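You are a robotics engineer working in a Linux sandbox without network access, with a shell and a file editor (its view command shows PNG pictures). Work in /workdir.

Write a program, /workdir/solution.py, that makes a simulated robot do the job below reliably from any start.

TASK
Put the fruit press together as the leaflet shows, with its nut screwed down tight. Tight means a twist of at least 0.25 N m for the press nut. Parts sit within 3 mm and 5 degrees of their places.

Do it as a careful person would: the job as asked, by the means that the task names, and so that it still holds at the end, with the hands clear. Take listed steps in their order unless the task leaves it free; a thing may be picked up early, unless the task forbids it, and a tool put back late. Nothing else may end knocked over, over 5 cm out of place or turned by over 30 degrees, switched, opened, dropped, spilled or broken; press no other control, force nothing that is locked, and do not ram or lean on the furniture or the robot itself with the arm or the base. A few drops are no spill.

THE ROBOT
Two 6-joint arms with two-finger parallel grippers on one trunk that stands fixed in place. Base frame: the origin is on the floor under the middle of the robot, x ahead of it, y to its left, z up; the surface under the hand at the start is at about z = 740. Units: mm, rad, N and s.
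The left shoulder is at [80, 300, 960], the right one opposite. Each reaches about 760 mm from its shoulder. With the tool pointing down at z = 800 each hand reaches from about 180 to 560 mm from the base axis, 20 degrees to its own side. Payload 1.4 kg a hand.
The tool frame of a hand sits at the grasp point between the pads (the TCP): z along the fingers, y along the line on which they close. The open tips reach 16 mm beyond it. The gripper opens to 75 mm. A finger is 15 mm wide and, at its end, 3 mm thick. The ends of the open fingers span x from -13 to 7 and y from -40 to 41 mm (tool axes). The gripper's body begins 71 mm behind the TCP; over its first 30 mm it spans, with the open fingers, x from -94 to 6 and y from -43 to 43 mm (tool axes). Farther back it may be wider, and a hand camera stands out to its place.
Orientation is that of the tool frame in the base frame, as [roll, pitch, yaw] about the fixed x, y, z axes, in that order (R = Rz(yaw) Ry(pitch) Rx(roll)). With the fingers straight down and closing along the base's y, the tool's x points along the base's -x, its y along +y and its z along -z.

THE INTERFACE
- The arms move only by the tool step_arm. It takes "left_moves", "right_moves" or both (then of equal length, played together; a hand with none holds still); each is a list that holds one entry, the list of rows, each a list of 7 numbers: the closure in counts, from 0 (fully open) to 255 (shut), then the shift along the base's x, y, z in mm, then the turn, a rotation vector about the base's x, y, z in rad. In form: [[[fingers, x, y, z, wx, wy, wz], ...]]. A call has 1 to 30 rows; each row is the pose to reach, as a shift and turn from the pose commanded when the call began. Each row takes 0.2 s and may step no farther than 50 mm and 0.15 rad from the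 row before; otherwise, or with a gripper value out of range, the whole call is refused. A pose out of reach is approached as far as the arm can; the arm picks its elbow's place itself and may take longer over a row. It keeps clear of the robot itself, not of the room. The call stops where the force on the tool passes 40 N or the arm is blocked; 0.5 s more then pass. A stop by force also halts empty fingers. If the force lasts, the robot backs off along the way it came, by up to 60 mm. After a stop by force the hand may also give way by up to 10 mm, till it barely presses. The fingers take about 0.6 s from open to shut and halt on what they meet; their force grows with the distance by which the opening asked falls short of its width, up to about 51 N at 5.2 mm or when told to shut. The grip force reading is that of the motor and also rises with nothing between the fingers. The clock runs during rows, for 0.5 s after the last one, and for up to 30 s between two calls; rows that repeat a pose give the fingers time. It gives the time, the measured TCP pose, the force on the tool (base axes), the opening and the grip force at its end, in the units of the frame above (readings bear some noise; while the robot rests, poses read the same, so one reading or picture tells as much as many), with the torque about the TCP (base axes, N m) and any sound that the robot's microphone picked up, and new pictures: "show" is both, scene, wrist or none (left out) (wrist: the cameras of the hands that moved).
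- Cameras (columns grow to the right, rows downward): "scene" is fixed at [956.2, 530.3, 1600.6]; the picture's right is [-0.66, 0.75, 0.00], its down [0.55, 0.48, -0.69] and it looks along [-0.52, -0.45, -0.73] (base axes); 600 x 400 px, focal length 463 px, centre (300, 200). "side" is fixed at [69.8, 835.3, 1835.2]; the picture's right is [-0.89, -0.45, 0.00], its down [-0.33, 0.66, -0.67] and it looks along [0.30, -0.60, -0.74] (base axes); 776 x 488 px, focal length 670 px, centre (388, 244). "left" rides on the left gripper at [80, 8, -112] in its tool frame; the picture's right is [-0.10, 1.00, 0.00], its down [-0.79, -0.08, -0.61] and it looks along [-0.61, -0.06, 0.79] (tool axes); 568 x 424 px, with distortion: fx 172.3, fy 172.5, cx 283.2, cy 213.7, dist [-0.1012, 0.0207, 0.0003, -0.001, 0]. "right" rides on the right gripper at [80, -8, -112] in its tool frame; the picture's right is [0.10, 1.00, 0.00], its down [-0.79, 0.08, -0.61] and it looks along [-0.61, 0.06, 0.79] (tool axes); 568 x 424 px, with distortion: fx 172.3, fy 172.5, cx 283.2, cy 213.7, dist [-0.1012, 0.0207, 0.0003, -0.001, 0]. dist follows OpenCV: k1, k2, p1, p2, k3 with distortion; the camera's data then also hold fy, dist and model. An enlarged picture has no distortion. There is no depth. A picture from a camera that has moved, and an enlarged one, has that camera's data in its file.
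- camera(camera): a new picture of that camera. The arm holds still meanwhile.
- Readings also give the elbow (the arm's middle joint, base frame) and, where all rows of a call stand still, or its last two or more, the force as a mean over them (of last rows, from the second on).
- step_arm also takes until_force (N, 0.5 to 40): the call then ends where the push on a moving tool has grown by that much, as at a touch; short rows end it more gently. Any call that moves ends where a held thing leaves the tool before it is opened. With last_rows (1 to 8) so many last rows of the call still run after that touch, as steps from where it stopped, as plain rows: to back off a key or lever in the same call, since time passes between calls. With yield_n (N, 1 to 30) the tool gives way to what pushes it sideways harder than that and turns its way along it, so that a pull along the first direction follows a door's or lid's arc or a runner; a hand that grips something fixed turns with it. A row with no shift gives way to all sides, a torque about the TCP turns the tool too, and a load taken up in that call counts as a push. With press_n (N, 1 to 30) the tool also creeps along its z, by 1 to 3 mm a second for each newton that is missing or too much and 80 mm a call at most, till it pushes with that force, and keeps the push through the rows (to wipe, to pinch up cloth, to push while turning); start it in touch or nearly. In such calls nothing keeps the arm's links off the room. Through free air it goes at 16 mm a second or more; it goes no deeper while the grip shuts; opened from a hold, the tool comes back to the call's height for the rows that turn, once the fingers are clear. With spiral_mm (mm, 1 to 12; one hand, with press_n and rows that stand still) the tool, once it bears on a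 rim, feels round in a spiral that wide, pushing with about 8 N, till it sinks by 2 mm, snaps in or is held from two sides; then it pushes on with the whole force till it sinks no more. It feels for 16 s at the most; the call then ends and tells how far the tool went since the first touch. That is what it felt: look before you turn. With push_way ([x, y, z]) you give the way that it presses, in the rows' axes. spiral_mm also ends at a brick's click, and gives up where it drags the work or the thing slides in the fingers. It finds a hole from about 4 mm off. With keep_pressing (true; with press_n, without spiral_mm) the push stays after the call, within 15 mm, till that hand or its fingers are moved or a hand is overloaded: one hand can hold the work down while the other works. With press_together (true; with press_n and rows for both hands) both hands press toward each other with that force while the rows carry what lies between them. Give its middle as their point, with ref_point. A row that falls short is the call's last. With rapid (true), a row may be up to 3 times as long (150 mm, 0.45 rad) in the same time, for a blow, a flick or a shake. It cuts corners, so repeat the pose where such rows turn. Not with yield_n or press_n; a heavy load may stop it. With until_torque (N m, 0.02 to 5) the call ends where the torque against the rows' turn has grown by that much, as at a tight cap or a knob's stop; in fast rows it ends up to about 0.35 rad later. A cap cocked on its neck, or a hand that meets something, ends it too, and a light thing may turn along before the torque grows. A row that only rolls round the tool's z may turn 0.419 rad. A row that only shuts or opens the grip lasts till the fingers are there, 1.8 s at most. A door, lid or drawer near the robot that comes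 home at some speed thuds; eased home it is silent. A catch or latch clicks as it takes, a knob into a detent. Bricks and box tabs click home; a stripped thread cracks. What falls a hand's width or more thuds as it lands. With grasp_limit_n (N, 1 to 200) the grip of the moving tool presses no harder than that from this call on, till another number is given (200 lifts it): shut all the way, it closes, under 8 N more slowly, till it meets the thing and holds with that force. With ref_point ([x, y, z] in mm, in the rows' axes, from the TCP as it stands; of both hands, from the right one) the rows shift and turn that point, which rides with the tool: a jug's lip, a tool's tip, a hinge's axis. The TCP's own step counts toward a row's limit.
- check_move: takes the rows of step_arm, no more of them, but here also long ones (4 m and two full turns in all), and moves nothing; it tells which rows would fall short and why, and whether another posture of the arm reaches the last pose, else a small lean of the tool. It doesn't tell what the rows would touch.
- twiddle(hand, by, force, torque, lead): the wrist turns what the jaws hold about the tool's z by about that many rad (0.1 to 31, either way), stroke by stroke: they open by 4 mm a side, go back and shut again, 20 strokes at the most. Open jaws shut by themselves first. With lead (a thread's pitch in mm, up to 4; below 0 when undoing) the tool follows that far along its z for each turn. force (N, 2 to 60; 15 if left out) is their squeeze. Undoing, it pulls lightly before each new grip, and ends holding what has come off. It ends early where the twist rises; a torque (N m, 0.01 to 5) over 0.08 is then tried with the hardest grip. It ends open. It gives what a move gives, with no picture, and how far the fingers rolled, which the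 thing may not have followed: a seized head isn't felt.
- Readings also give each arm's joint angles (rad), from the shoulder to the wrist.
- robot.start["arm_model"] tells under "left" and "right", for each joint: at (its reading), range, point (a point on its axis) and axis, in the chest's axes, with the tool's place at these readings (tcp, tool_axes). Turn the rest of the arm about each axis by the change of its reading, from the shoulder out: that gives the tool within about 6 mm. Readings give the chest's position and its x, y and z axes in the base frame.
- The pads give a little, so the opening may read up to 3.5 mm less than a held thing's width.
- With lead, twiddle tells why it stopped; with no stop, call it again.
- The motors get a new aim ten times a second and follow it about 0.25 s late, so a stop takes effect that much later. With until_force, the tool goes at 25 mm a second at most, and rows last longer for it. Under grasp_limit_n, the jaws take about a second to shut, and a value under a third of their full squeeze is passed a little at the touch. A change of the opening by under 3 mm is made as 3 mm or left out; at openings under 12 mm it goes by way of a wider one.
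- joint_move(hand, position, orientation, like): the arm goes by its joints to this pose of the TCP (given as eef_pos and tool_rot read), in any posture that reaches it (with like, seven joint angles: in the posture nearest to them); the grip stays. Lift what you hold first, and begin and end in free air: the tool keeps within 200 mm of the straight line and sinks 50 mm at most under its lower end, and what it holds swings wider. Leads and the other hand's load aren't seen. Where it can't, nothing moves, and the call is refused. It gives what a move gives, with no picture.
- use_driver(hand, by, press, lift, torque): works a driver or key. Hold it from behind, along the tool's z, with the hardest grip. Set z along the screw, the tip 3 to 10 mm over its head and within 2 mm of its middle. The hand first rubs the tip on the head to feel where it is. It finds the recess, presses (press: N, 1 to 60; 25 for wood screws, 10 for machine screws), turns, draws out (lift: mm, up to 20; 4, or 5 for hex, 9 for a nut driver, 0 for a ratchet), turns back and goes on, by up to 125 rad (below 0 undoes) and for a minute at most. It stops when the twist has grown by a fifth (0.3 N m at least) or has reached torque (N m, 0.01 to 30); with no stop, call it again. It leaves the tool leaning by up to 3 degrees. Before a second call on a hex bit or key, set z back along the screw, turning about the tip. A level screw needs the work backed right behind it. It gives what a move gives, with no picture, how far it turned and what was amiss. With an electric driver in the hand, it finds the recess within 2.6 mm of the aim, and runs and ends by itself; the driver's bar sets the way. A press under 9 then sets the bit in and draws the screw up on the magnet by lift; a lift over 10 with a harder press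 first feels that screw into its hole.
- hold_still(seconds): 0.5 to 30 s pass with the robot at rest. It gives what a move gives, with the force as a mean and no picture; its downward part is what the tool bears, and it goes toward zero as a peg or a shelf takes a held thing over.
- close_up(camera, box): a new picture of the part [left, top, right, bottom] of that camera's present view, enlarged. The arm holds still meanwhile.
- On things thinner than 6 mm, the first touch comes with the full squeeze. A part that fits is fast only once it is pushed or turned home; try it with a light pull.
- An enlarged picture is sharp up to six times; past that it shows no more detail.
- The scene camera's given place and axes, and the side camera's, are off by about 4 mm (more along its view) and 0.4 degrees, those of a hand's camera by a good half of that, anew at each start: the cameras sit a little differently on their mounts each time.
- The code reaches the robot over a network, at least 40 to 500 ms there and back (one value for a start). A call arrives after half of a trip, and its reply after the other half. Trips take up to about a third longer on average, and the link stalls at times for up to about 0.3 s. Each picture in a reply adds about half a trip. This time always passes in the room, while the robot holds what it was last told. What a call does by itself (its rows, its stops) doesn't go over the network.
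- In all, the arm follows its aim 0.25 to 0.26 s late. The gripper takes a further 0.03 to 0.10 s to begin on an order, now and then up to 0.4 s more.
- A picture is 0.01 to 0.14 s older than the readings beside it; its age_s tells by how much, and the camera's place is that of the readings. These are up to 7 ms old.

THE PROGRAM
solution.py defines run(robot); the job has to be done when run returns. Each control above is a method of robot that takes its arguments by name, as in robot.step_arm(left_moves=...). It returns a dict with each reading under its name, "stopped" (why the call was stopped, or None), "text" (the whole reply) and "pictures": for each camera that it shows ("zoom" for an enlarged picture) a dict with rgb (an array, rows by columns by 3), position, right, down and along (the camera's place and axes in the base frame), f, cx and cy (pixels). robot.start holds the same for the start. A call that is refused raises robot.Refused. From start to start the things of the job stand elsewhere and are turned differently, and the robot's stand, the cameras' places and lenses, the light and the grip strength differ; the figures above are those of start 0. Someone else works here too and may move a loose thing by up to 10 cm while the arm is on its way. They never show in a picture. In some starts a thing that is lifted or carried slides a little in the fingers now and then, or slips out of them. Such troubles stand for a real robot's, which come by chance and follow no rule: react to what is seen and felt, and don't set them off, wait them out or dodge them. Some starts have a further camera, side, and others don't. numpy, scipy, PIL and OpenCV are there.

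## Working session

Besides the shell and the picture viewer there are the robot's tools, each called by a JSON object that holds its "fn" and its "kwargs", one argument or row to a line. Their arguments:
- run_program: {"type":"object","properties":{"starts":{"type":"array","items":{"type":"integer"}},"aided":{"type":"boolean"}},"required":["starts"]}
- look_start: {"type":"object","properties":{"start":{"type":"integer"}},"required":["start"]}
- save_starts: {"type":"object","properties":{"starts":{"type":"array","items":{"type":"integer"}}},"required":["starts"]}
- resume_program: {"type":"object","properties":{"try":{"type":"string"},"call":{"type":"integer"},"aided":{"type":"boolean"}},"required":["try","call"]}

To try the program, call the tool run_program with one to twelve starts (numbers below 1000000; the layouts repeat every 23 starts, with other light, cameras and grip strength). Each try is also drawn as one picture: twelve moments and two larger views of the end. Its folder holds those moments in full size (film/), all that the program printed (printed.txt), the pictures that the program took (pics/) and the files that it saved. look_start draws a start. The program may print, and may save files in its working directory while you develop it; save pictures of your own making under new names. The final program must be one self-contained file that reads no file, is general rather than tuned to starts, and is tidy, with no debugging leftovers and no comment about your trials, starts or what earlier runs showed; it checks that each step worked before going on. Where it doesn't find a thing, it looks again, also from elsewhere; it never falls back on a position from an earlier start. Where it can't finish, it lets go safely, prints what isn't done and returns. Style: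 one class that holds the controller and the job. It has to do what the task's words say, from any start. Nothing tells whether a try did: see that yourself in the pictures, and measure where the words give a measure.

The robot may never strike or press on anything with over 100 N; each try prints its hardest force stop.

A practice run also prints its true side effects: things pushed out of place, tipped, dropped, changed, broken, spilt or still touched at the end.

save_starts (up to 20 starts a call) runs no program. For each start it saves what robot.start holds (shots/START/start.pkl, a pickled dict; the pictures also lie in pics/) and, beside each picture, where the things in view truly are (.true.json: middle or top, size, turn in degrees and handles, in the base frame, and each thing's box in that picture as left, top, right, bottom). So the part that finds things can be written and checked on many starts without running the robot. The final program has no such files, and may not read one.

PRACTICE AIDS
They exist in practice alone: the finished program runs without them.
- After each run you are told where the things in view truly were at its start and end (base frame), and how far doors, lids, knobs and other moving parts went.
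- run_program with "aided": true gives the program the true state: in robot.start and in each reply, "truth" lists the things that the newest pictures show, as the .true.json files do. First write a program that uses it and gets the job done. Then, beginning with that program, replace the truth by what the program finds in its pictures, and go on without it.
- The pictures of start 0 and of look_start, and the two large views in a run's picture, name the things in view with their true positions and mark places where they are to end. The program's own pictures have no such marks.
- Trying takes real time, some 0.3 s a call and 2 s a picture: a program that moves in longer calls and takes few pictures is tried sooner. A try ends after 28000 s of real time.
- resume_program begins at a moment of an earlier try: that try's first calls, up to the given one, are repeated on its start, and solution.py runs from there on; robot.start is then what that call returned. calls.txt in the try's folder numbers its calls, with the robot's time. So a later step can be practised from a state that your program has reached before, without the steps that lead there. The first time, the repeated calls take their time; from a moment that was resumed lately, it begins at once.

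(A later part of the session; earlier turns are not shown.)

{"fn": "run_program", "kwargs": {
  "starts": [0,1,3,9,12,15],
  "aided": true
}}

```text
start 0: the program ran to its end; ended at 17 s after 18 calls; force stops 0; side effects: none; picture: runs/003_start0/film.png
truly, at the start (base frame, mm): oak stave middle [504.0, 329.0, 798.0], turned -90.0 degrees; oak stave middle [504.0, 287.0, 798.0], turned -90.0 degrees; oak stave middle [504.0, 245.0, 798.0], turned -90.0 degrees; oak stave middle [504.0, 203.0, 798.0], turned -90.0 degrees; oak stave middle [504.0, 161.0, 798.0], turned -90.0 degrees; oak stave middle [530.0, -174.0, 798.0], turned -96.0 degrees; oak stave middle [526.0, -216.0, 798.0], turned -96.0 degrees; oak stave middle [522.0, -257.0, 798.0], turned -96.0 degrees; oak stave middle [518.0, -299.0, 798.0], turned -96.0 degrees; oak stave middle [513.0, -341.0, 798.0], turned -96.0 degrees; steel hoop middle [645.0, 303.0, 751.0], turned -83.0 degrees; half plate middle [390.0, -110.0, 761.0], turned -117.0 degrees; press block middle [621.0, -247.0, 773.0], turned -86.0 degrees; half plate middle [375.0, -368.0, 761.0], turned -88.0 degrees; press block middle [625.0, -346.0, 773.0], turned -74.0 degrees; thrust collar middle [372.0, 59.0, 748.0], turned -102.0 degrees
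truly, at the end (base frame, mm): oak stave middle [504.0, 329.0, 798.0], turned -90.0 degrees; oak stave middle [504.0, 287.0, 798.0], turned -90.0 degrees; oak stave middle [504.0, 245.0, 798.0], turned -90.0 degrees; oak stave middle [504.0, 203.0, 798.0], turned -90.0 degrees; oak stave middle [504.0, 161.0, 798.0], turned -90.0 degrees; oak stave middle [530.0, -174.0, 798.0], turned -96.0 degrees; oak stave middle [526.0, -216.0, 798.0], turned -96.0 degrees; oak stave middle [522.0, -257.0, 798.0], turned -96.0 degrees; oak stave middle [518.0, -299.0, 798.0], turned -96.0 degrees; oak stave middle [513.0, -341.0, 798.0], turned -96.0 degrees; steel hoop middle [645.0, 303.0, 751.0], turned -83.0 degrees; half plate middle [390.0, -110.0, 761.0], turned -117.0 degrees; press block middle [621.0, -247.0, 773.0], turned -86.0 degrees; half plate middle [375.0, -368.0, 761.0], turned -88.0 degrees; press block middle [625.0, -346.0, 773.0], turned -74.0 degrees; thrust collar middle [372.0, 59.0, 748.0], turned -102.0 degrees
clock: 2.8
left_eef_pos: [248.3, 601.2, 986.5]
left_tool_rot: [3.131, 0.016, -2.541]
left_ft_force: [0.1, -1.3, -0.1]
left_moment: [0.03, 0.03, 0.01]
left_opening: 75.0
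left_grasp_force: 0.1
left_joint angles: [-0.965, 0.478, 0.0, 1.201, 1.443, 1.574, -0.365]
left_elbow: [140.9, 416.0, 1194.1]
right_eef_pos: [248.2, -598.9, 987.2]
right_tool_rot: [-3.131, 0.007, 2.55]
right_ft_force: [-1.3, 3.5, -2.1]
right_moment: [0.0, -0.03, -0.01]
right_opening: 75.0
right_grasp_force: 0.0
right_joint angles: [-0.96, 0.478, 0.0, 1.199, 1.454, 1.578, -0.368]
right_elbow: [140.9, -416.0, 1194.1]
left joints allow a turn about the tool's z of: [1.745, -2.443]
right joints allow a turn about the tool's z of: [2.443, -1.745]
chest position: [-0.2, -0.0, 960.0]
chest axes: [[1.0, 0.0, 0.0], [0.0, 1.0, 0.0], [0.0, 0.0, 1.0]]
5.670313596725464
scene base [490.21822518 -82.20056704 780.        ]
side base [514.88030956 -68.10415855 780.        ]
37.572279930114746

start 1: the program ran to its end; ended at 9 s after 18 calls; force stops 0; side effects: none; picture: runs/003_start1/film.png
truly, at the start (base frame, mm): oak stave middle [521.0, 320.0, 798.0], turned -92.0 degrees; oak stave middle [520.0, 278.0, 798.0], turned -92.0 degrees; oak stave middle [518.0, 236.0, 798.0], turned -92.0 degrees; oak stave middle [517.0, 194.0, 798.0], turned -92.0 degrees; oak stave middle [516.0, 152.0, 798.0], turned -92.0 degrees; oak stave middle [487.0, -238.0, 798.0], turned -91.0 degrees; oak stave middle [486.0, -280.0, 798.0], turned -91.0 degrees; oak stave middle [486.0, -322.0, 798.0], turned -91.0 degrees; oak stave middle [485.0, -364.0, 798.0], turned -91.0 degrees; oak stave middle [485.0, -406.0, 798.0], turned -91.0 degrees; steel hoop middle [684.0, 297.0, 751.0], turned -81.0 degrees; half plate middle [409.0, -163.0, 761.0], turned -87.0 degrees; press block middle [603.0, -233.0, 773.0], turned -96.0 degrees; half plate middle [387.0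, -385.0, 761.0], turned -110.0 degrees; press block middle [614.0, -321.0, 773.0], turned -75.0 degrees; thrust collar middle [436.0, 129.0, 748.0], turned -105.0 degrees
truly, at the end (base frame, mm): oak stave middle [521.0, 320.0, 798.0], turned -92.0 degrees; oak stave middle [520.0, 278.0, 798.0], turned -92.0 degrees; oak stave middle [518.0, 236.0, 798.0], turned -92.0 degrees; oak stave middle [517.0, 194.0, 798.0], turned -92.0 degrees; oak stave middle [516.0, 152.0, 798.0], turned -92.0 degrees; oak stave middle [487.0, -238.0, 798.0], turned -91.0 degrees; oak stave middle [486.0, -280.0, 798.0], turned -91.0 degrees; oak stave middle [486.0, -322.0, 798.0], turned -91.0 degrees; oak stave middle [485.0, -364.0, 798.0], turned -91.0 degrees; oak stave middle [485.0, -406.0, 798.0], turned -91.0 degrees; steel hoop middle [684.0, 297.0, 751.0], turned -81.0 degrees; half plate middle [409.0, -163.0, 761.0], turned -87.0 degrees; press block middle [603.0, -233.0, 773.0], turned -96.0 degrees; half plate middle [387.0, -385.0, 761.0], turned -110.0 degrees; press block middle [614.0, -321.0, 773.0], turned -75.0 degrees; thrust collar middle [436.0, 129.0, 748.0], turned -105.0 degrees
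clock: 2.6
left_eef_pos: [240.7, 596.6, 989.3]
left_tool_rot: [-3.14, -0.012, -2.545]
left_ft_force: [-1.0, -3.5, -2.7]
left_moment: [0.04, -0.03, 0.03]
left_opening: 75.0
left_grasp_force: 0.0
left_joint angles: [-0.976, 0.476, 0.0, 1.199, 1.48, 1.574, -0.379]
left_elbow: [138.8, 417.0, 1194.9]
right_eef_pos: [246.2, -598.9, 986.6]
right_tool_rot: [-3.128, 0.012, 2.547]
right_ft_force: [0.1, -0.4, 0.2]
right_moment: [0.01, 0.01, -0.01]
right_opening: 75.0
right_grasp_force: 0.0
right_joint angles: [-0.963, 0.466, 0.0, 1.22, 1.44, 1.58, -0.37]
right_elbow: [139.0, -414.0, 1196.0]
left joints allow a turn about the tool's z of: [1.745, -2.443]
right joints allow a turn about the tool's z of: [2.443, -1.745]
chest position: [0.0, -0.0, 960.1]
chest axes: [[1.0, 0.0, 0.0], [0.0, 1.0, 0.0], [0.0, 0.0, 1.0]]
5.6260199546813965
scene base [517.47973293 -40.24760448 780.        ]
side base [465.96380121  23.18400108 780.        ]
26.323068141937256

start 3: the program ran to its end; ended at 17 s after 18 calls; force stops 0; side effects: none; picture: runs/003_start3/film.png
truly, at the start (base frame, mm): oak stave middle [518.0, 325.0, 798.0], turned -91.0 degrees; oak stave middle [517.0, 284.0, 798.0], turned -91.0 degrees; oak stave middle [516.0, 242.0, 798.0], turned -91.0 degrees; oak stave middle [515.0, 200.0, 798.0], turned -91.0 degrees; oak stave middle [514.0, 158.0, 798.0], turned -91.0 degrees; oak stave middle [486.0, -232.0, 798.0], turned -86.0 degrees; oak stave middle [488.0, -274.0, 798.0], turned -86.0 degrees; oak stave middle [491.0, -316.0, 798.0], turned -86.0 degrees; oak stave middle [494.0, -357.0, 798.0], turned -86.0 degrees; oak stave middle [496.0, -399.0, 798.0], turned -86.0 degrees; steel hoop middle [687.0, 285.0, 751.0], turned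 -85.0 degrees; half plate middle [387.0, -240.0, 761.0], turned -68.0 degrees; press block middle [590.0, -260.0, 773.0], turned -80.0 degrees; half plate middle [394.0, -419.0, 761.0], turned -72.0 degrees; press block middle [640.0, -332.0, 773.0], turned -119.0 degrees; thrust collar middle [380.0, 60.0, 748.0], turned -74.0 degrees
truly, at the end (base frame, mm): oak stave middle [518.0, 325.0, 798.0], turned -91.0 degrees; oak stave middle [517.0, 284.0, 798.0], turned -91.0 degrees; oak stave middle [516.0, 242.0, 798.0], turned -91.0 degrees; oak stave middle [515.0, 200.0, 798.0], turned -91.0 degrees; oak stave middle [514.0, 158.0, 798.0], turned -91.0 degrees; oak stave middle [486.0, -232.0, 798.0], turned -86.0 degrees; oak stave middle [488.0, -274.0, 798.0], turned -86.0 degrees; oak stave middle [491.0, -316.0, 798.0], turned -86.0 degrees; oak stave middle [494.0, -357.0, 798.0], turned -86.0 degrees; oak stave middle [496.0, -399.0, 798.0], turned -86.0 degrees; steel hoop middle [687.0, 285.0, 751.0], turned -85.0 degrees; half plate middle [387.0, -240.0, 761.0], turned -68.0 degrees; press block middle [590.0, -260.0, 773.0], turned -80.0 degrees; half plate middle [394.0, -419.0, 761.0], turned -72.0 degrees; press block middle [640.0, -332.0, 773.0], turned -119.0 degrees; thrust collar middle [380.0, 60.0, 748.0], turned -74.0 degrees
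clock: 2.9
left_eef_pos: [248.7, 599.0, 984.6]
left_tool_rot: [3.135, 0.005, -2.55]
left_ft_force: [-2.5, -3.9, -1.4]
left_moment: [0.02, -0.03, 0.0]
left_opening: 75.0
left_grasp_force: 0.0
left_joint angles: [-0.96, 0.482, 0.0, 1.208, 1.445, 1.576, -0.368]
left_elbow: [141.0, 415.9, 1194.0]
right_eef_pos: [247.4, -599.5, 984.8]
right_tool_rot: [3.138, 0.009, 2.54]
right_ft_force: [-1.0, 1.2, -0.8]
right_moment: [-0.04, -0.02, -0.07]
right_opening: 75.0
right_grasp_force: 0.1
right_joint angles: [-0.97, 0.482, 0.0, 1.204, 1.449, 1.566, -0.368]
right_elbow: [139.9, -416.7, 1194.0]
left joints allow a turn about the tool's z of: [1.745, -2.443]
right joints allow a turn about the tool's z of: [2.443, -1.745]
chest position: [-0.0, -0.0, 960.1]
chest axes: [[1.0, 0.0, 0.0], [0.0, 1.0, 0.0], [0.0, 0.0, 1.0]]
5.697174072265625
scene base [ 466.63752098 -126.36553274  780.        ]
side base [519.47888035 -40.3919299  780.        ]
38.03068208694458

start 9: the program ran to its end; ended at 9 s after 18 calls; force stops 0; side effects: none; picture: runs/003_start9/film.png
truly, at the start (base frame, mm): oak stave middle [487.0, 277.0, 798.0], turned -90.0 degrees; oak stave middle [487.0, 235.0, 798.0], turned -90.0 degrees; oak stave middle [487.0, 193.0, 798.0], turned -90.0 degrees; oak stave middle [487.0, 151.0, 798.0], turned -90.0 degrees; oak stave middle [486.0, 109.0, 798.0], turned -90.0 degrees; oak stave middle [486.0, -198.0, 798.0], turned -81.0 degrees; oak stave middle [492.0, -239.0, 798.0], turned -81.0 degrees; oak stave middle [499.0, -281.0, 798.0], turned -81.0 degrees; oak stave middle [505.0, -322.0, 798.0], turned -81.0 degrees; oak stave middle [511.0, -364.0, 798.0], turned -81.0 degrees; steel hoop middle [637.0, 316.0, 751.0], turned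 -67.0 degrees; half plate middle [387.0, -159.0, 761.0], turned -112.0 degrees; press block middle [616.0, -188.0, 773.0], turned -70.0 degrees; half plate middle [399.0, -426.0, 761.0], turned -77.0 degrees; press block middle [605.0, -275.0, 773.0], turned -80.0 degrees; thrust collar middle [401.0, 87.0, 748.0], turned -67.0 degrees
truly, at the end (base frame, mm): oak stave middle [487.0, 277.0, 798.0], turned -90.0 degrees; oak stave middle [487.0, 235.0, 798.0], turned -90.0 degrees; oak stave middle [487.0, 193.0, 798.0], turned -90.0 degrees; oak stave middle [487.0, 151.0, 798.0], turned -90.0 degrees; oak stave middle [486.0, 109.0, 798.0], turned -90.0 degrees; oak stave middle [486.0, -198.0, 798.0], turned -81.0 degrees; oak stave middle [492.0, -239.0, 798.0], turned -81.0 degrees; oak stave middle [499.0, -281.0, 798.0], turned -81.0 degrees; oak stave middle [505.0, -322.0, 798.0], turned -81.0 degrees; oak stave middle [511.0, -364.0, 798.0], turned -81.0 degrees; steel hoop middle [637.0, 316.0, 751.0], turned -67.0 degrees; half plate middle [387.0, -159.0, 761.0], turned -112.0 degrees; press block middle [616.0, -188.0, 773.0], turned -70.0 degrees; half plate middle [399.0, -426.0, 761.0], turned -77.0 degrees; press block middle [605.0, -275.0, 773.0], turned -80.0 degrees; thrust collar middle [401.0, 87.0, 748.0], turned -67.0 degrees
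clock: 2.6
left_eef_pos: [243.0, 600.5, 993.3]
left_tool_rot: [-3.138, -0.016, -2.539]
left_ft_force: [-2.4, -3.5, -1.3]
left_moment: [0.05, -0.05, 0.05]
left_opening: 75.0
left_grasp_force: 0.0
left_joint angles: [-0.976, 0.504, 0.0, 1.14, 1.513, 1.574, -0.375]
left_elbow: [143.0, 422.0, 1191.1]
right_eef_pos: [249.4, -600.3, 984.1]
right_tool_rot: [-3.129, 0.012, 2.545]
right_ft_force: [-1.8, 3.7, -1.8]
right_moment: [-0.07, 0.0, -0.02]
right_opening: 75.0
right_grasp_force: 0.0
right_joint angles: [-0.96, 0.478, 0.0, 1.211, 1.436, 1.578, -0.363]
right_elbow: [141.0, -416.1, 1194.1]
left joints allow a turn about the tool's z of: [1.745, -2.443]
right joints allow a turn about the tool's z of: [2.443, -1.745]
chest position: [0.1, -0.1, 959.9]
chest axes: [[1.0, 0.0, 0.0], [0.0, 1.0, 0.0], [0.0, 0.0, 1.0]]
6.1063947677612305
scene base [480.22126469 -34.81858384 780.        ]
side base [514.03109524 -55.17125711 780.        ]
27.499692916870117

start 12: the program ran to its end; ended at 18 s after 18 calls; force stops 0; side effects: none; picture: runs/003_start12/film.png
truly, at the start (base frame, mm): oak stave middle [509.0, 307.0, 798.0], turned -89.0 degrees; oak stave middle [510.0, 265.0, 798.0], turned -89.0 degrees; oak stave middle [511.0, 223.0, 798.0], turned -89.0 degrees; oak stave middle [511.0, 181.0, 798.0], turned -89.0 degrees; oak stave middle [512.0, 139.0, 798.0], turned -89.0 degrees; oak stave middle [527.0, -209.0, 798.0], turned -98.0 degrees; oak stave middle [522.0, -250.0, 798.0], turned -98.0 degrees; oak stave middle [516.0, -292.0, 798.0], turned -98.0 degrees; oak stave middle [510.0, -334.0, 798.0], turned -98.0 degrees; oak stave middle [505.0, -375.0, 798.0], turned -98.0 degrees; steel hoop middle [660.0, 284.0, 751.0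], turned -100.0 degrees; half plate middle [377.0, -245.0, 761.0], turned -95.0 degrees; press block middle [651.0, -243.0, 773.0], turned -91.0 degrees; half plate middle [394.0, -399.0, 761.0], turned -118.0 degrees; press block middle [644.0, -338.0, 773.0], turned -93.0 degrees; thrust collar middle [384.0, 94.0, 748.0], turned -81.0 degrees
truly, at the end (base frame, mm): oak stave middle [509.0, 307.0, 798.0], turned -89.0 degrees; oak stave middle [510.0, 265.0, 798.0], turned -89.0 degrees; oak stave middle [511.0, 223.0, 798.0], turned -89.0 degrees; oak stave middle [511.0, 181.0, 798.0], turned -89.0 degrees; oak stave middle [512.0, 139.0, 798.0], turned -89.0 degrees; oak stave middle [527.0, -209.0, 798.0], turned -98.0 degrees; oak stave middle [522.0, -250.0, 798.0], turned -98.0 degrees; oak stave middle [516.0, -292.0, 798.0], turned -98.0 degrees; oak stave middle [510.0, -334.0, 798.0], turned -98.0 degrees; oak stave middle [505.0, -375.0, 798.0], turned -98.0 degrees; steel hoop middle [660.0, 284.0, 751.0], turned -100.0 degrees; half plate middle [377.0, -245.0, 761.0], turned -95.0 degrees; press block middle [651.0, -243.0, 773.0], turned -91.0 degrees; half plate middle [394.0, -399.0, 761.0], turned -118.0 degrees; press block middle [644.0, -338.0, 773.0], turned -93.0 degrees; thrust collar middle [384.0, 94.0, 748.0], turned -81.0 degrees
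clock: 2.8
left_eef_pos: [247.2, 595.9, 986.1]
left_tool_rot: [3.14, 0.014, -2.55]
left_ft_force: [-2.7, -3.7, -2.1]
left_moment: [0.06, -0.03, 0.03]
left_opening: 75.1
left_grasp_force: 0.1
left_joint angles: [-0.963, 0.459, 0.0, 1.23, 1.438, 1.567, -0.372]
left_elbow: [138.1, 413.0, 1197.1]
right_eef_pos: [244.3, -598.4, 983.7]
right_tool_rot: [-3.131, -0.009, 2.548]
right_ft_force: [-2.2, 4.1, -2.5]
right_moment: [-0.04, -0.01, -0.06]
right_opening: 75.1
right_grasp_force: 0.1
right_joint angles: [-0.965, 0.48, 0.0, 1.213, 1.454, 1.585, -0.372]
right_elbow: [140.9, -417.1, 1194.0]
left joints allow a turn about the tool's z of: [1.745, -2.443]
right joints allow a turn about the tool's z of: [2.443, -1.745]
chest position: [-0.1, 0.0, 959.9]
chest axes: [[1.0, 0.0, 0.0], [0.0, 1.0, 0.0], [0.0, 0.0, 1.0]]
5.803279161453247
scene base [622.97067246 -39.44266422 780.        ]
side base [511.13196144 -50.90608533 780.        ]
38.847373962402344

start 15: the program ran to its end; ended at 7 s after 18 calls; force stops 0; side effects: none; picture: runs/003_start15/film.png
truly, at the start (base frame, mm): oak stave middle [510.0, 299.0, 798.0], turned -90.0 degrees; oak stave middle [510.0, 257.0, 798.0], turned -90.0 degrees; oak stave middle [510.0, 215.0, 798.0], turned -90.0 degrees; oak stave middle [510.0, 173.0, 798.0], turned -90.0 degrees; oak stave middle [510.0, 131.0, 798.0], turned -90.0 degrees; oak stave middle [486.0, -274.0, 798.0], turned -86.0 degrees; oak stave middle [488.0, -316.0, 798.0], turned -86.0 degrees; oak stave middle [491.0, -358.0, 798.0], turned -86.0 degrees; oak stave middle [494.0, -400.0, 798.0], turned -86.0 degrees; oak stave middle [496.0, -442.0, 798.0], turned -86.0 degrees; steel hoop middle [739.0, 265.0, 751.0],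 turned -100.0 degrees; half plate middle [401.0, -245.0, 761.0], turned -83.0 degrees; press block middle [534.0, -204.0, 773.0], turned -116.0 degrees; half plate middle [384.0, -407.0, 761.0], turned -95.0 degrees; press block middle [637.0, -249.0, 773.0], turned -96.0 degrees; thrust collar middle [379.0, 125.0, 748.0], turned -73.0 degrees
truly, at the end (base frame, mm): oak stave middle [510.0, 299.0, 798.0], turned -90.0 degrees; oak stave middle [510.0, 257.0, 798.0], turned -90.0 degrees; oak stave middle [510.0, 215.0, 798.0], turned -90.0 degrees; oak stave middle [510.0, 173.0, 798.0], turned -90.0 degrees; oak stave middle [510.0, 131.0, 798.0], turned -90.0 degrees; oak stave middle [486.0, -274.0, 798.0], turned -86.0 degrees; oak stave middle [488.0, -316.0, 798.0], turned -86.0 degrees; oak stave middle [491.0, -358.0, 798.0], turned -86.0 degrees; oak stave middle [494.0, -400.0, 798.0], turned -86.0 degrees; oak stave middle [496.0, -442.0, 798.0], turned -86.0 degrees; steel hoop middle [739.0, 265.0, 751.0], turned -100.0 degrees; half plate middle [401.0, -245.0, 761.0], turned -83.0 degrees; press block middle [534.0, -204.0, 773.0], turned -116.0 degrees; half plate middle [384.0, -407.0, 761.0], turned -95.0 degrees; press block middle [637.0, -249.0, 773.0], turned -96.0 degrees; thrust collar middle [379.0, 125.0, 748.0], turned -73.0 degrees
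clock: 2.6
left_eef_pos: [247.3, 594.3, 987.1]
left_tool_rot: [-3.138, 0.014, -2.551]
left_ft_force: [-3.3, -4.4, -1.7]
left_moment: [0.07, -0.02, -0.02]
left_opening: 74.9
left_grasp_force: 0.0
left_joint angles: [-0.962, 0.457, 0.0, 1.23, 1.442, 1.562, -0.372]
left_elbow: [138.3, 412.1, 1197.0]
right_eef_pos: [232.6, -585.3, 984.3]
right_tool_rot: [-3.13, -0.003, 2.841]
right_ft_force: [-0.2, 0.8, -0.4]
right_moment: [-0.03, -0.02, -0.03]
right_opening: 74.9
right_grasp_force: 0.1
right_joint angles: [-0.941, 0.367, 0.0, 1.374, 1.396, 1.583, -0.642]
right_elbow: [127.0, -392.9, 1206.1]
left joints allow a turn about the tool's z of: [1.745, -2.443]
right joints allow a turn about the tool's z of: [2.793, -1.396]
chest position: [0.0, -0.0, 959.9]
chest axes: [[1.0, 0.0, 0.0], [0.0, 1.0, 0.0], [0.0, 0.0, 1.0]]
5.2228920459747314
scene base [522.66476716 -46.49562216 780.        ]
side base [449.45787086  -6.82066733 780.        ]
27.459386825561523
```

```bash
cd /workdir; ls runs; cat runs/*start1/printed.txt
```

```text
002_start0
003_start0
003_start1
003_start12
003_start15
003_start3
003_start9
clock: 2.6
left_eef_pos: [240.7, 596.6, 989.3]
left_tool_rot: [-3.14, -0.012, -2.545]
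left_ft_force: [-1.0, -3.5, -2.7]
left_moment: [0.04, -0.03, 0.03]
left_opening: 75.0
left_grasp_force: 0.0
left_joint angles: [-0.976, 0.476, 0.0, 1.199, 1.48, 1.574, -0.379]
left_elbow: [138.8, 417.0, 1194.9]
right_eef_pos: [246.2, -598.9, 986.6]
right_tool_rot: [-3.128, 0.012, 2.547]
right_ft_force: [0.1, -0.4, 0.2]
right_moment: [0.01, 0.01, -0.01]
right_opening: 75.0
right_grasp_force: 0.0
right_joint angles: [-0.963, 0.466, 0.0, 1.22, 1.44, 1.58, -0.37]
right_elbow: [139.0, -414.0, 1196.0]
left joints allow a turn about the tool's z of: [1.745, -2.443]
right joints allow a turn about the tool's z of: [2.443, -1.745]
chest position: [0.0, -0.0, 960.1]
chest axes: [[1.0, 0.0, 0.0], [0.0, 1.0, 0.0], [0.0, 0.0, 1.0]]
5.6260199546813965
scene base [517.47973293 -40.24760448 780.        ]
side base [465.96380121  23.18400108 780.        ]
26.323068141937256
```

```bash
cd /workdir; cat > dev/mont.py <<'EOF'
import sys
from PIL import Image, ImageDraw
def mont(files,out,cols=3,w=600,gamma=1.0):
    ims=[Image.open(f).convert('RGB') for f in files]
    ims=[im.resize((w,int(im.height*w/im.width)),Image.LANCZOS) for im in ims]
    h=max(i.height for i in ims); rows=(len(ims)+cols-1)//cols
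    W=Image.new('RGB',(w*cols,h*rows))
    for i,(im,f) in enumerate(zip(ims,files)):
        if gamma!=1: im=im.point(lambda v:255*(v/255)**gamma)
        ImageDraw.Draw(im).text((3,3),f[-34:],fill=(255,255,0))
        W.paste(im,((i%cols)*w,(i//cols)*h))
    W.save(out)
if __name__=='__main__':
    a=sys.argv
    mont(a[5:],a[1],int(a[2]),int(a[3]),float(a[4]))
EOF
python3 dev/mont.py pics/a.png 2 776 0.7 runs/003_start{0,3,9,12}/side_baseA.png; python3 dev/mont.py pics/b.png 3 600 0.7 runs/003_start{0,3,12}/side_plate.png runs/003_start{0,3,12}/side_collar.png runs/003_start{0,3,12}/side_hoop.png
```

```text
(no output)
```

View /workdir/pics/a.png

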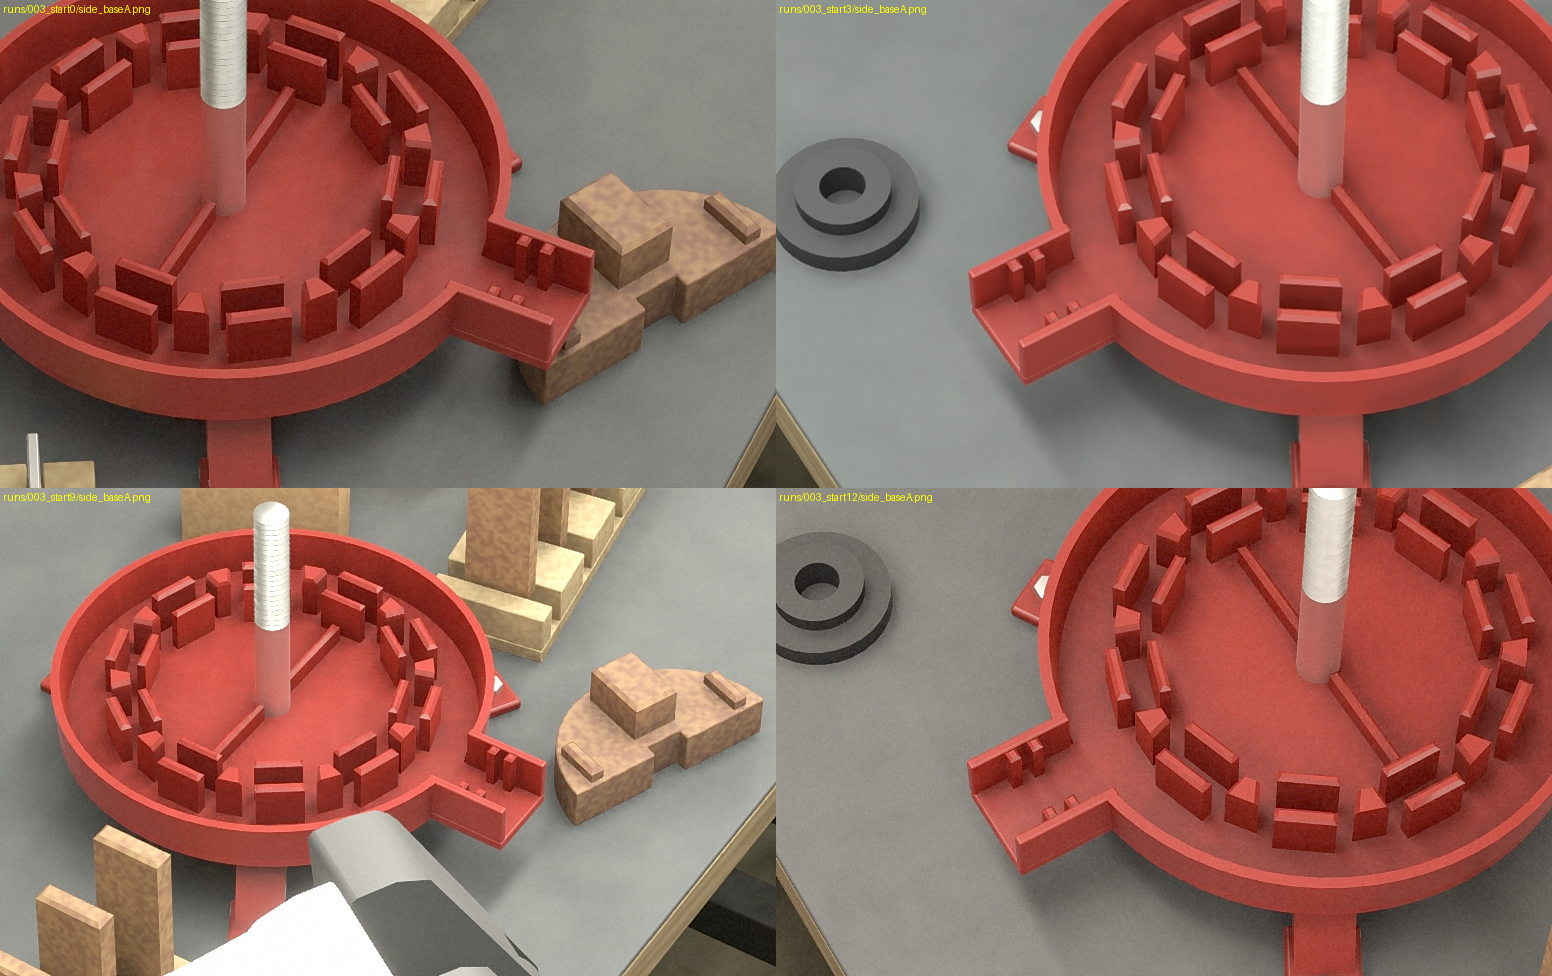

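View /workdir/pics/b.png

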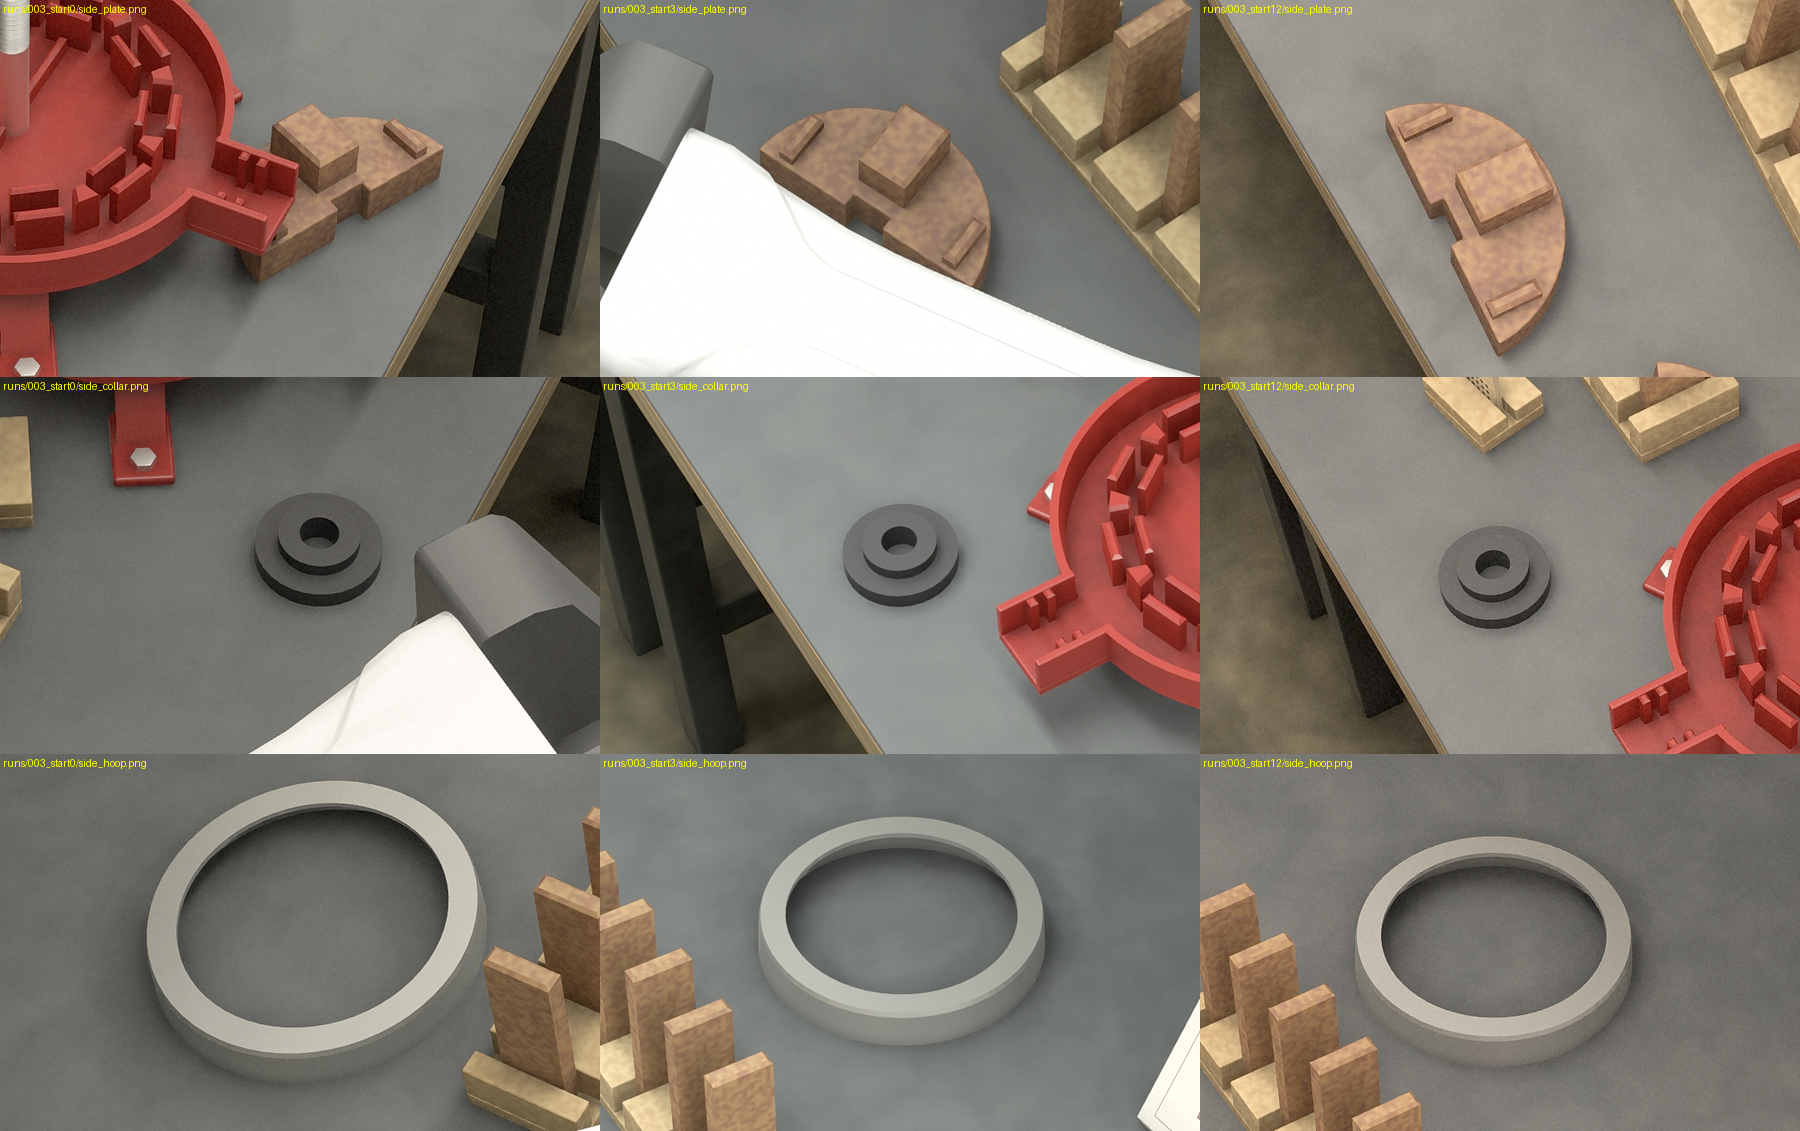

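```bash
cd /workdir; cat > dev/grid.py <<'EOF'
import sys, numpy as np
from PIL import Image, ImageDraw
def grid(rgb, k=2, step=50, gamma=0.7, crop=None):
    a=(255*(np.asarray(rgb)/255.)**gamma).astype(np.uint8)
    x0,y0=0,0
    if crop: x0,y0,x1,y1=crop; a=a[y0:y1,x0:x1]
    im=Image.fromarray(a); im=im.resize((im.width*k,im.height*k),Image.BICUBIC)
    d=ImageDraw.Draw(im)
    for x in range(-(-x0//step)*step,x0+a.shape[1],step):
        for y in range(-(-y0//step)*step,y0+a.shape[0],step):
            X,Y=(x-x0+.5)*k,(y-y0+.5)*k
            d.line([X-3,Y,X+3,Y],fill=(0,255,255)); d.line([X,Y-3,X,Y+3],fill=(0,255,255))
        d.text(((x-x0)*k+2,2),str(x),fill=(0,255,255))
    for y in range(-(-y0//step)*step,y0+a.shape[0],step): d.text((2,(y-y0)*k+2),str(y),fill=(0,255,255))
    return im
EOF
python3 - <<'EOF'
import sys; sys.path.insert(0,'dev')
from grid import *
import pickle
o=pickle.load(open('runs/003_start0/out.pkl','rb'))
a=grid(o['pics']['side_base']['rgb'],crop=(130,0,650,488)); b=grid(o['pics']['scene_base']['rgb'],crop=(100,0,520,400))
W=Image.new('RGB',(a.width+b.width,a.height)); W.paste(a,(0,0)); W.paste(b,(a.width,0)); W.save('pics/a.png')
EOF
```

```text
(no output)
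```

View /workdir/pics/a.png

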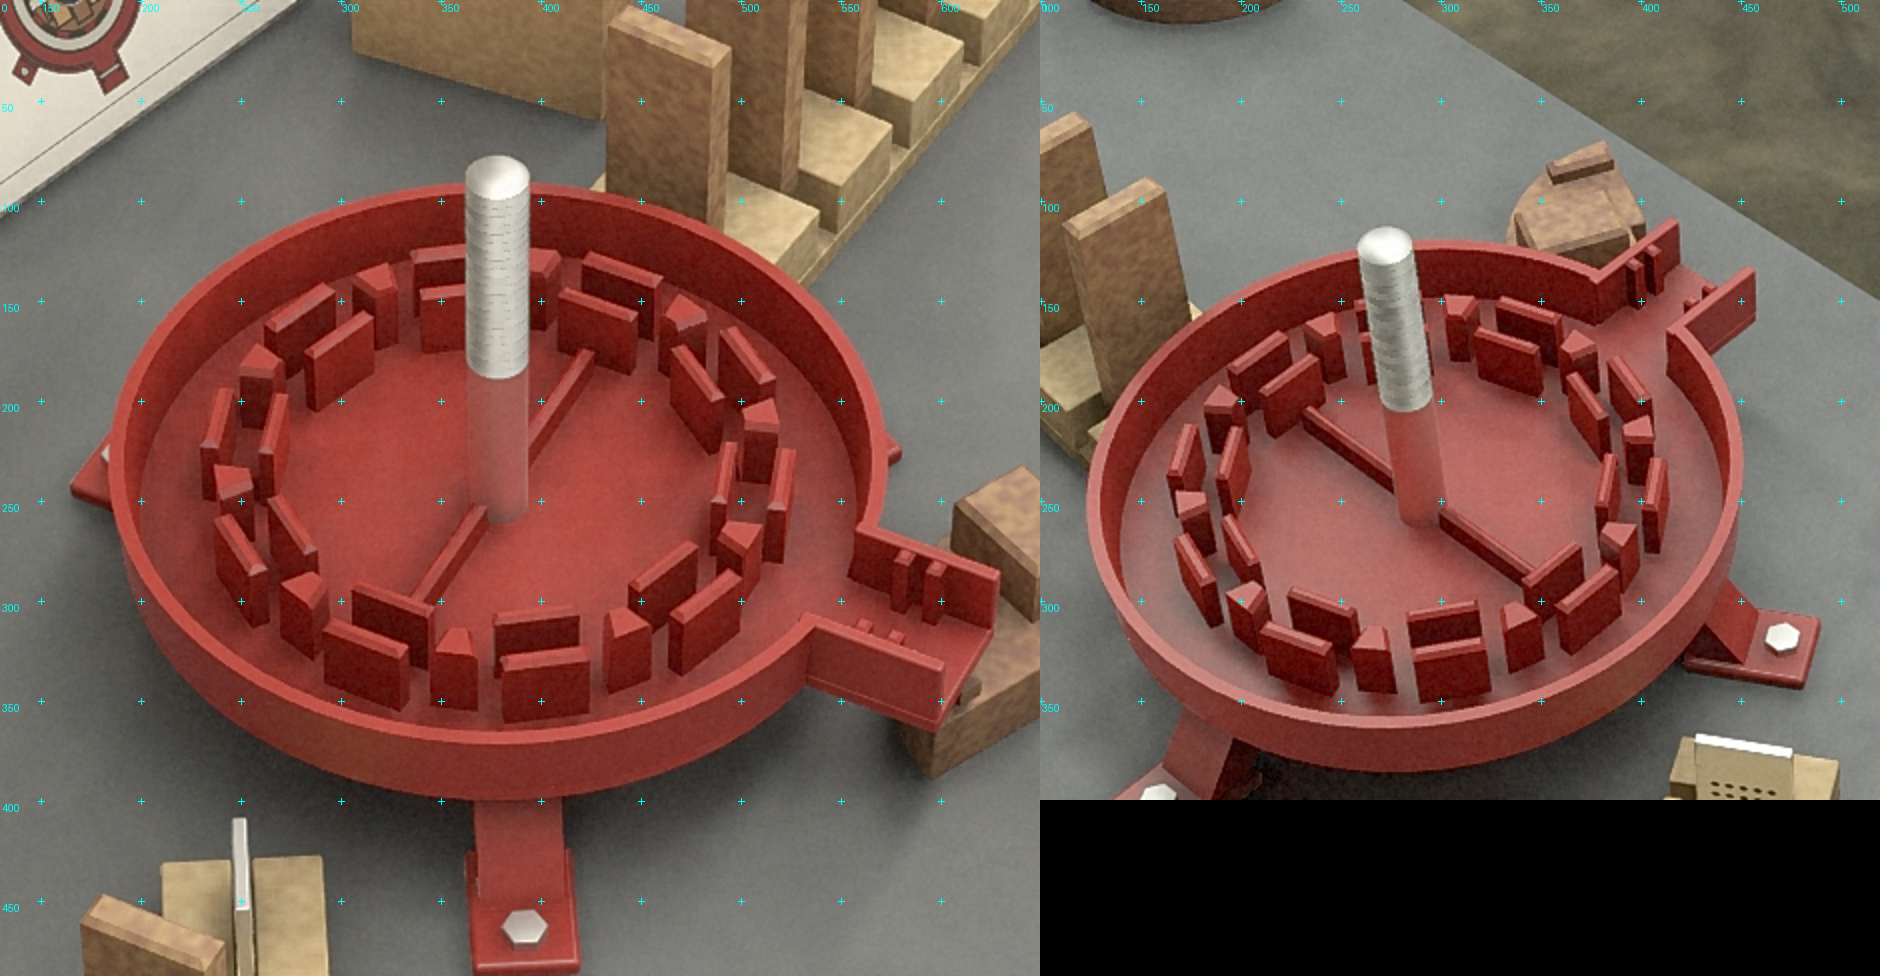

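```bash
cd /workdir; python3 - <<'EOF'
import pickle, numpy as np
np.set_printoptions(precision=1,suppress=True)
o=pickle.load(open('runs/003_start0/out.pkl','rb'))
A,B=o['pics']['side_base'],o['pics']['scene_base']
def ray(p,u,v):
    d=p['along']+(u-p['cx'])/p['f']*p['right']+(v-p['cy'])/p['f']*p['down']; return p['position'],d/np.linalg.norm(d)
def tri(a,b):
    R=[ray(A,a[0]/2+130,a[1]/2),ray(B,(b[0]-1040)/2+100,b[1]/2)]
    M=sum(np.eye(3)-np.outer(d,d) for c,d in R); y=sum((np.eye(3)-np.outer(d,d))@c for c,d in R)
    X=np.linalg.solve(M,y); return X,np.linalg.norm(np.cross(X-R[0][0],R[0][1]))
F={'bolt':((524,926),(1782,636)),'tip':((497,178),(1386,245)),'thr':((498,357),(1405,395)),'sbase':((497,503),(1420,508)),
'spA':((943,665),(1754,270)),'spB':((998,573),(1677,220)),'spAb':((938,728),(1755,322)),'rimA':((808,620),(1672,330)),'rimB':((868,528),(1598,274)),
'ow1':((326,624),(1562,609)),'ow2':((407,650),(1619,570)),'ow1b':((325,682),(1566,655)),'iw1':((353,590),(1527,584)),'iw2':((432,612),(1581,547)),
'far1':((585,258),(1232,372)),'far2':((661,280),(1286,335)),'str1':((240,819),(1696,738)),'str2':((243,907),(1791,752)),
'foot1':((474,966),(1804,682)),'foot2':((579,964),(1819,620)),'rib1':((481,510),(1441,511)),'r1':((905,554),(1634,263)),'r2':((936,564),(1654,248))}
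P={k:tri(*v) for k,v in F.items()}
c=P['sbase'][0].copy(); 
s=(P['spA'][0]+P['spB'][0])/2-c; yaw=np.arctan2(-s[1],-s[0]); print(c,np.degrees(yaw))
Rz=np.array([[np.cos(yaw),np.sin(yaw),0],[-np.sin(yaw),np.cos(yaw),0],[0,0,1]])
for k,(X,e) in P.items(): print(k,X,Rz@(X-[c[0],c[1],740]),round(e,1))
print('mm/px',np.linalg.norm(c-A['position'])/A['f'])
EOF
```

```text
[520.2 -63.8 781. ] -0.5521882782555882
bolt [461.7  38.  745.3] [-59.5 101.2   5.3] 4.2
tip [519.4 -61.2 900.7] [ -0.9   2.5 160.7] 4.2
thr [520.  -63.  835.6] [-0.2  0.8 95.6] 4.4
sbase [520.2 -63.8 781. ] [ 0.  0. 41.] 3.6
spA [384.2 -44.7 801.1] [-136.2   17.8   61.1] 5.2
spB [384.2 -80.3 801.5] [-135.9  -17.8   61.5] 5.1
spAb [384.3 -45.4 775.9] [-136.1   17.1   35.9] 5.3
rimA [422.  -45.7 799.7] [-98.4  17.1  59.7] 4.3
rimB [420.8 -80.9 801.7] [-99.3 -18.   61.7] 4.2
ow1 [531.   13.4 802.5] [10.  77.3 62.5] 4.1
ow2 [508.   14.  802.8] [-13.   77.7  62.8] 5.5
ow1b [531.5  13.6 780.5] [10.6 77.5 40.5] 3.8
iw1 [530.8  -1.7 801.6] [10.  62.2 61.6] 3.5
iw2 [508.7  -1.6 801.8] [-12.1  62.   61.8] 5.2
far1 [ 531.  -138.2  802.2] [ 11.5 -74.3  62.2] 4.4
far2 [ 508.3 -138.1  802.8] [-11.2 -74.4  62.8] 5.2
str1 [528.6  65.8 781.5] [  7.1 129.7  41.5] 4.2
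str2 [514.   91.3 782.1] [ -7.8 155.   42.1] 4.2
foot1 [468.6  53.5 741.5] [-52.7 116.8   1.5] 4.7
foot2 [445.5  39.1 739.6] [-75.7 102.1  -0.4] 4.4
rib1 [520.  -53.5 787.6] [-0.3 10.2 47.6] 3.9
r1 [408.5 -76.5 801.1] [-111.5  -13.8   61.1] 4.7
r2 [399.6 -75.9 802.1] [-120.5  -13.2   62.1] 4.8
mm/px 0.5348874797619663
```

```bash
cd /workdir; cat > dev/kin.py <<'EOF'
import numpy as np
from scipy.spatial.transform import Rotation


def rot(v):
    v = np.asarray(v, float)
    a = np.sqrt(v @ v)
    if a < 1e-12:
        return np.eye(3)
    x, y, z = v / a
    K = np.array([[0, -z, y], [z, 0, -x], [-y, x, 0]])
    return np.eye(3) + np.sin(a) * K + (1 - np.cos(a)) * K @ K


def rotvec(R):
    return Rotation.from_matrix(R).as_rotvec()


def pose(p=(0, 0, 0), R=None):
    T = np.eye(4)
    T[:3, 3] = p
    if R is not None:
        T[:3, :3] = R
    return T


def inv(T):
    return pose(-T[:3, :3].T @ T[:3, 3], T[:3, :3].T)


def apply(T, P):
    return np.asarray(P, float) @ T[:3, :3].T + T[:3, 3]


def Rx(a): return rot([a, 0, 0])
def Ry(a): return rot([0, a, 0])
def Rz(a): return rot([0, 0, a])


def tool_R(yaw, lean, side=0.0):
    return Rz(yaw) @ Ry(-lean) @ Rx(side) @ np.diag([-1.0, 1, -1])


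def read_pose(r, h):
    return pose(r[h + '_eef_pos'], Rotation.from_euler('xyz', r[h + '_tool_rot']).as_matrix())


def fk_poe(m, q, chest):
    T = np.eye(4)
    for i in (0, 1, 3, 4, 5, 6):
        R = rot(np.array(m['axis'][i]) / np.linalg.norm(m['axis'][i]) * (q[i] - m['at'][i]))
        p = np.array(m['point'][i])
        T = T @ pose(p - R @ p, R)
    return pose(chest) @ T @ pose(m['tcp'], np.array(m['tool_axes']).T)
EOF
python3 - <<'EOF'
import sys; sys.path.insert(0,'dev')
from kin import *
import pickle
np.set_printoptions(precision=4,suppress=True,linewidth=150)
for s in (0,5,10,1):
  d=pickle.load(open(f'shots/{s}/start.pkl','rb'))
  for h in('left','right'):
    m=d['arm_model'][h]
    P=np.array(m['point']);A=np.array(m['axis']);q=np.array(m['at'])
    n=A[1]; e=np.cross(n,[0,0,1])
    u=P[3]-P[1]; f=P[4]-P[3]
    W=P[5]+A[5]*((P[6]-P[5])@A[5]); w=W-P[4]
    Rt=np.array(m['tool_axes']).T
    el=lambda v:np.arctan2(v[2],v@e)
    phi=el(w)+np.pi/2
    Rw=Rz(np.arctan2(e[1],e[0]))@Ry(-phi)
    M=Rw.T@Rt@np.diag([-1.,1,-1])
    eu=Rotation.from_matrix(M).as_euler('XYZ')
    print(s,h,'L',np.array([np.linalg.norm(u),np.linalg.norm(f),np.linalg.norm(w)]),'tcp',Rt.T@(np.array(m['tcp'])-W),'q1',np.arctan2(e[1],e[0])/q[0],'off',np.array([el(u)+q[1],el(f)+q[1]+q[3],phi+q[1]+q[3]+q[4]]),'wrist',eu,q[5]-np.pi/2,q[6], 'y',np.array([(W-P[0])@n]), d[h+'_eef_pos'],m['tcp'])
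EOF
```

```text
0 left L [264.0368 252.185   74.0549] tcp [ 43.9735   0.0596 166.2608] q1 -0.9838899002993226 off [1.5708 1.8109 3.142 ] wrist [ 0.0065  0.0004 -0.0049] 0.006453673205103483 -0.00506 y [-0.0172] [399.3, 303.2, 885.1] [399.3, 303.2, -74.8]
0 right L [263.9481 252.31    73.9586] tcp [ 44.0153  -0.0131 166.3756] q1 0.9975009144317868 off [1.5708 1.8111 3.141 ] wrist [-0.0054 -0.0005  0.0059] 0.005413673205103553 -0.00593 y [0.016] [398.1, -299.8, 884.4] [398.1, -299.8, -75.6]
5 left L [263.982  252.3005  73.9759] tcp [ 43.9902   0.0451 166.3453] q1 -1.000043570935404 off [1.5707 1.8111 3.1407] wrist [ 0.0097 -0.0009 -1.0799] 0.009773673205103472 -1.07984 y [0.0334] [186.2, 623.7, 878.1] [186.3, 623.9, -82.1]
5 right L [264.0374 252.2301  73.9751] tcp [ 43.9621  -0.0237 166.2508] q1 1.0081697863229846 off [1.5706 1.8106 3.1413] wrist [ 0.0075 -0.0001  0.0053] -0.00750632679489649 -0.00524 y [0.0562] [397.6, -299.9, 884.1] [397.5, -300.2, -75.7]
10 left L [263.9912 252.2495  74.0306] tcp [ 43.9272   0.0803 166.2331] q1 -1.1764705725490199 off [1.5708 1.8111 3.1409] wrist [-0.0074 -0.0008 -0.0054] -0.007326326794896643 -0.00541 y [-0.0158] [397.9, 299.1, 885.6] [397.9, 299.0, -74.4]
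10 right L [264.0195 252.2003  73.9632] tcp [ 43.9752  -0.0431 166.3391] q1 1.0000639870600776 off [1.5707 1.8107 3.1419] wrist [-0.0108  0.0004  0.6405] 0.010823673205103468 -0.64054 y [0.0477] [328.4, -536.0, 887.0] [328.5, -536.0, -72.9]
1 left L [264.035  252.2072  73.9924] tcp [ 43.9215   0.0721 166.3438] q1 -1.1428570819047679 off [1.5709 1.811  3.1416] wrist [-0.0047 -0.0001 -0.0041] -0.004716326794896641 -0.00419 y [-0.0322] [393.0, 299.2, 889.8] [393.1, 299.3, -70.2]
1 right L [263.9934 252.1755  73.9951] tcp [ 44.025    0.0174 166.3091] q1 0.9923574678295916 off [1.5707 1.8108 3.142 ] wrist [-0.0061  0.0005  0.0039] 0.00610367320510341 -0.00384 y [0.0118] [397.6, -299.4, 884.3] [397.7, -299.4, -75.7]
```

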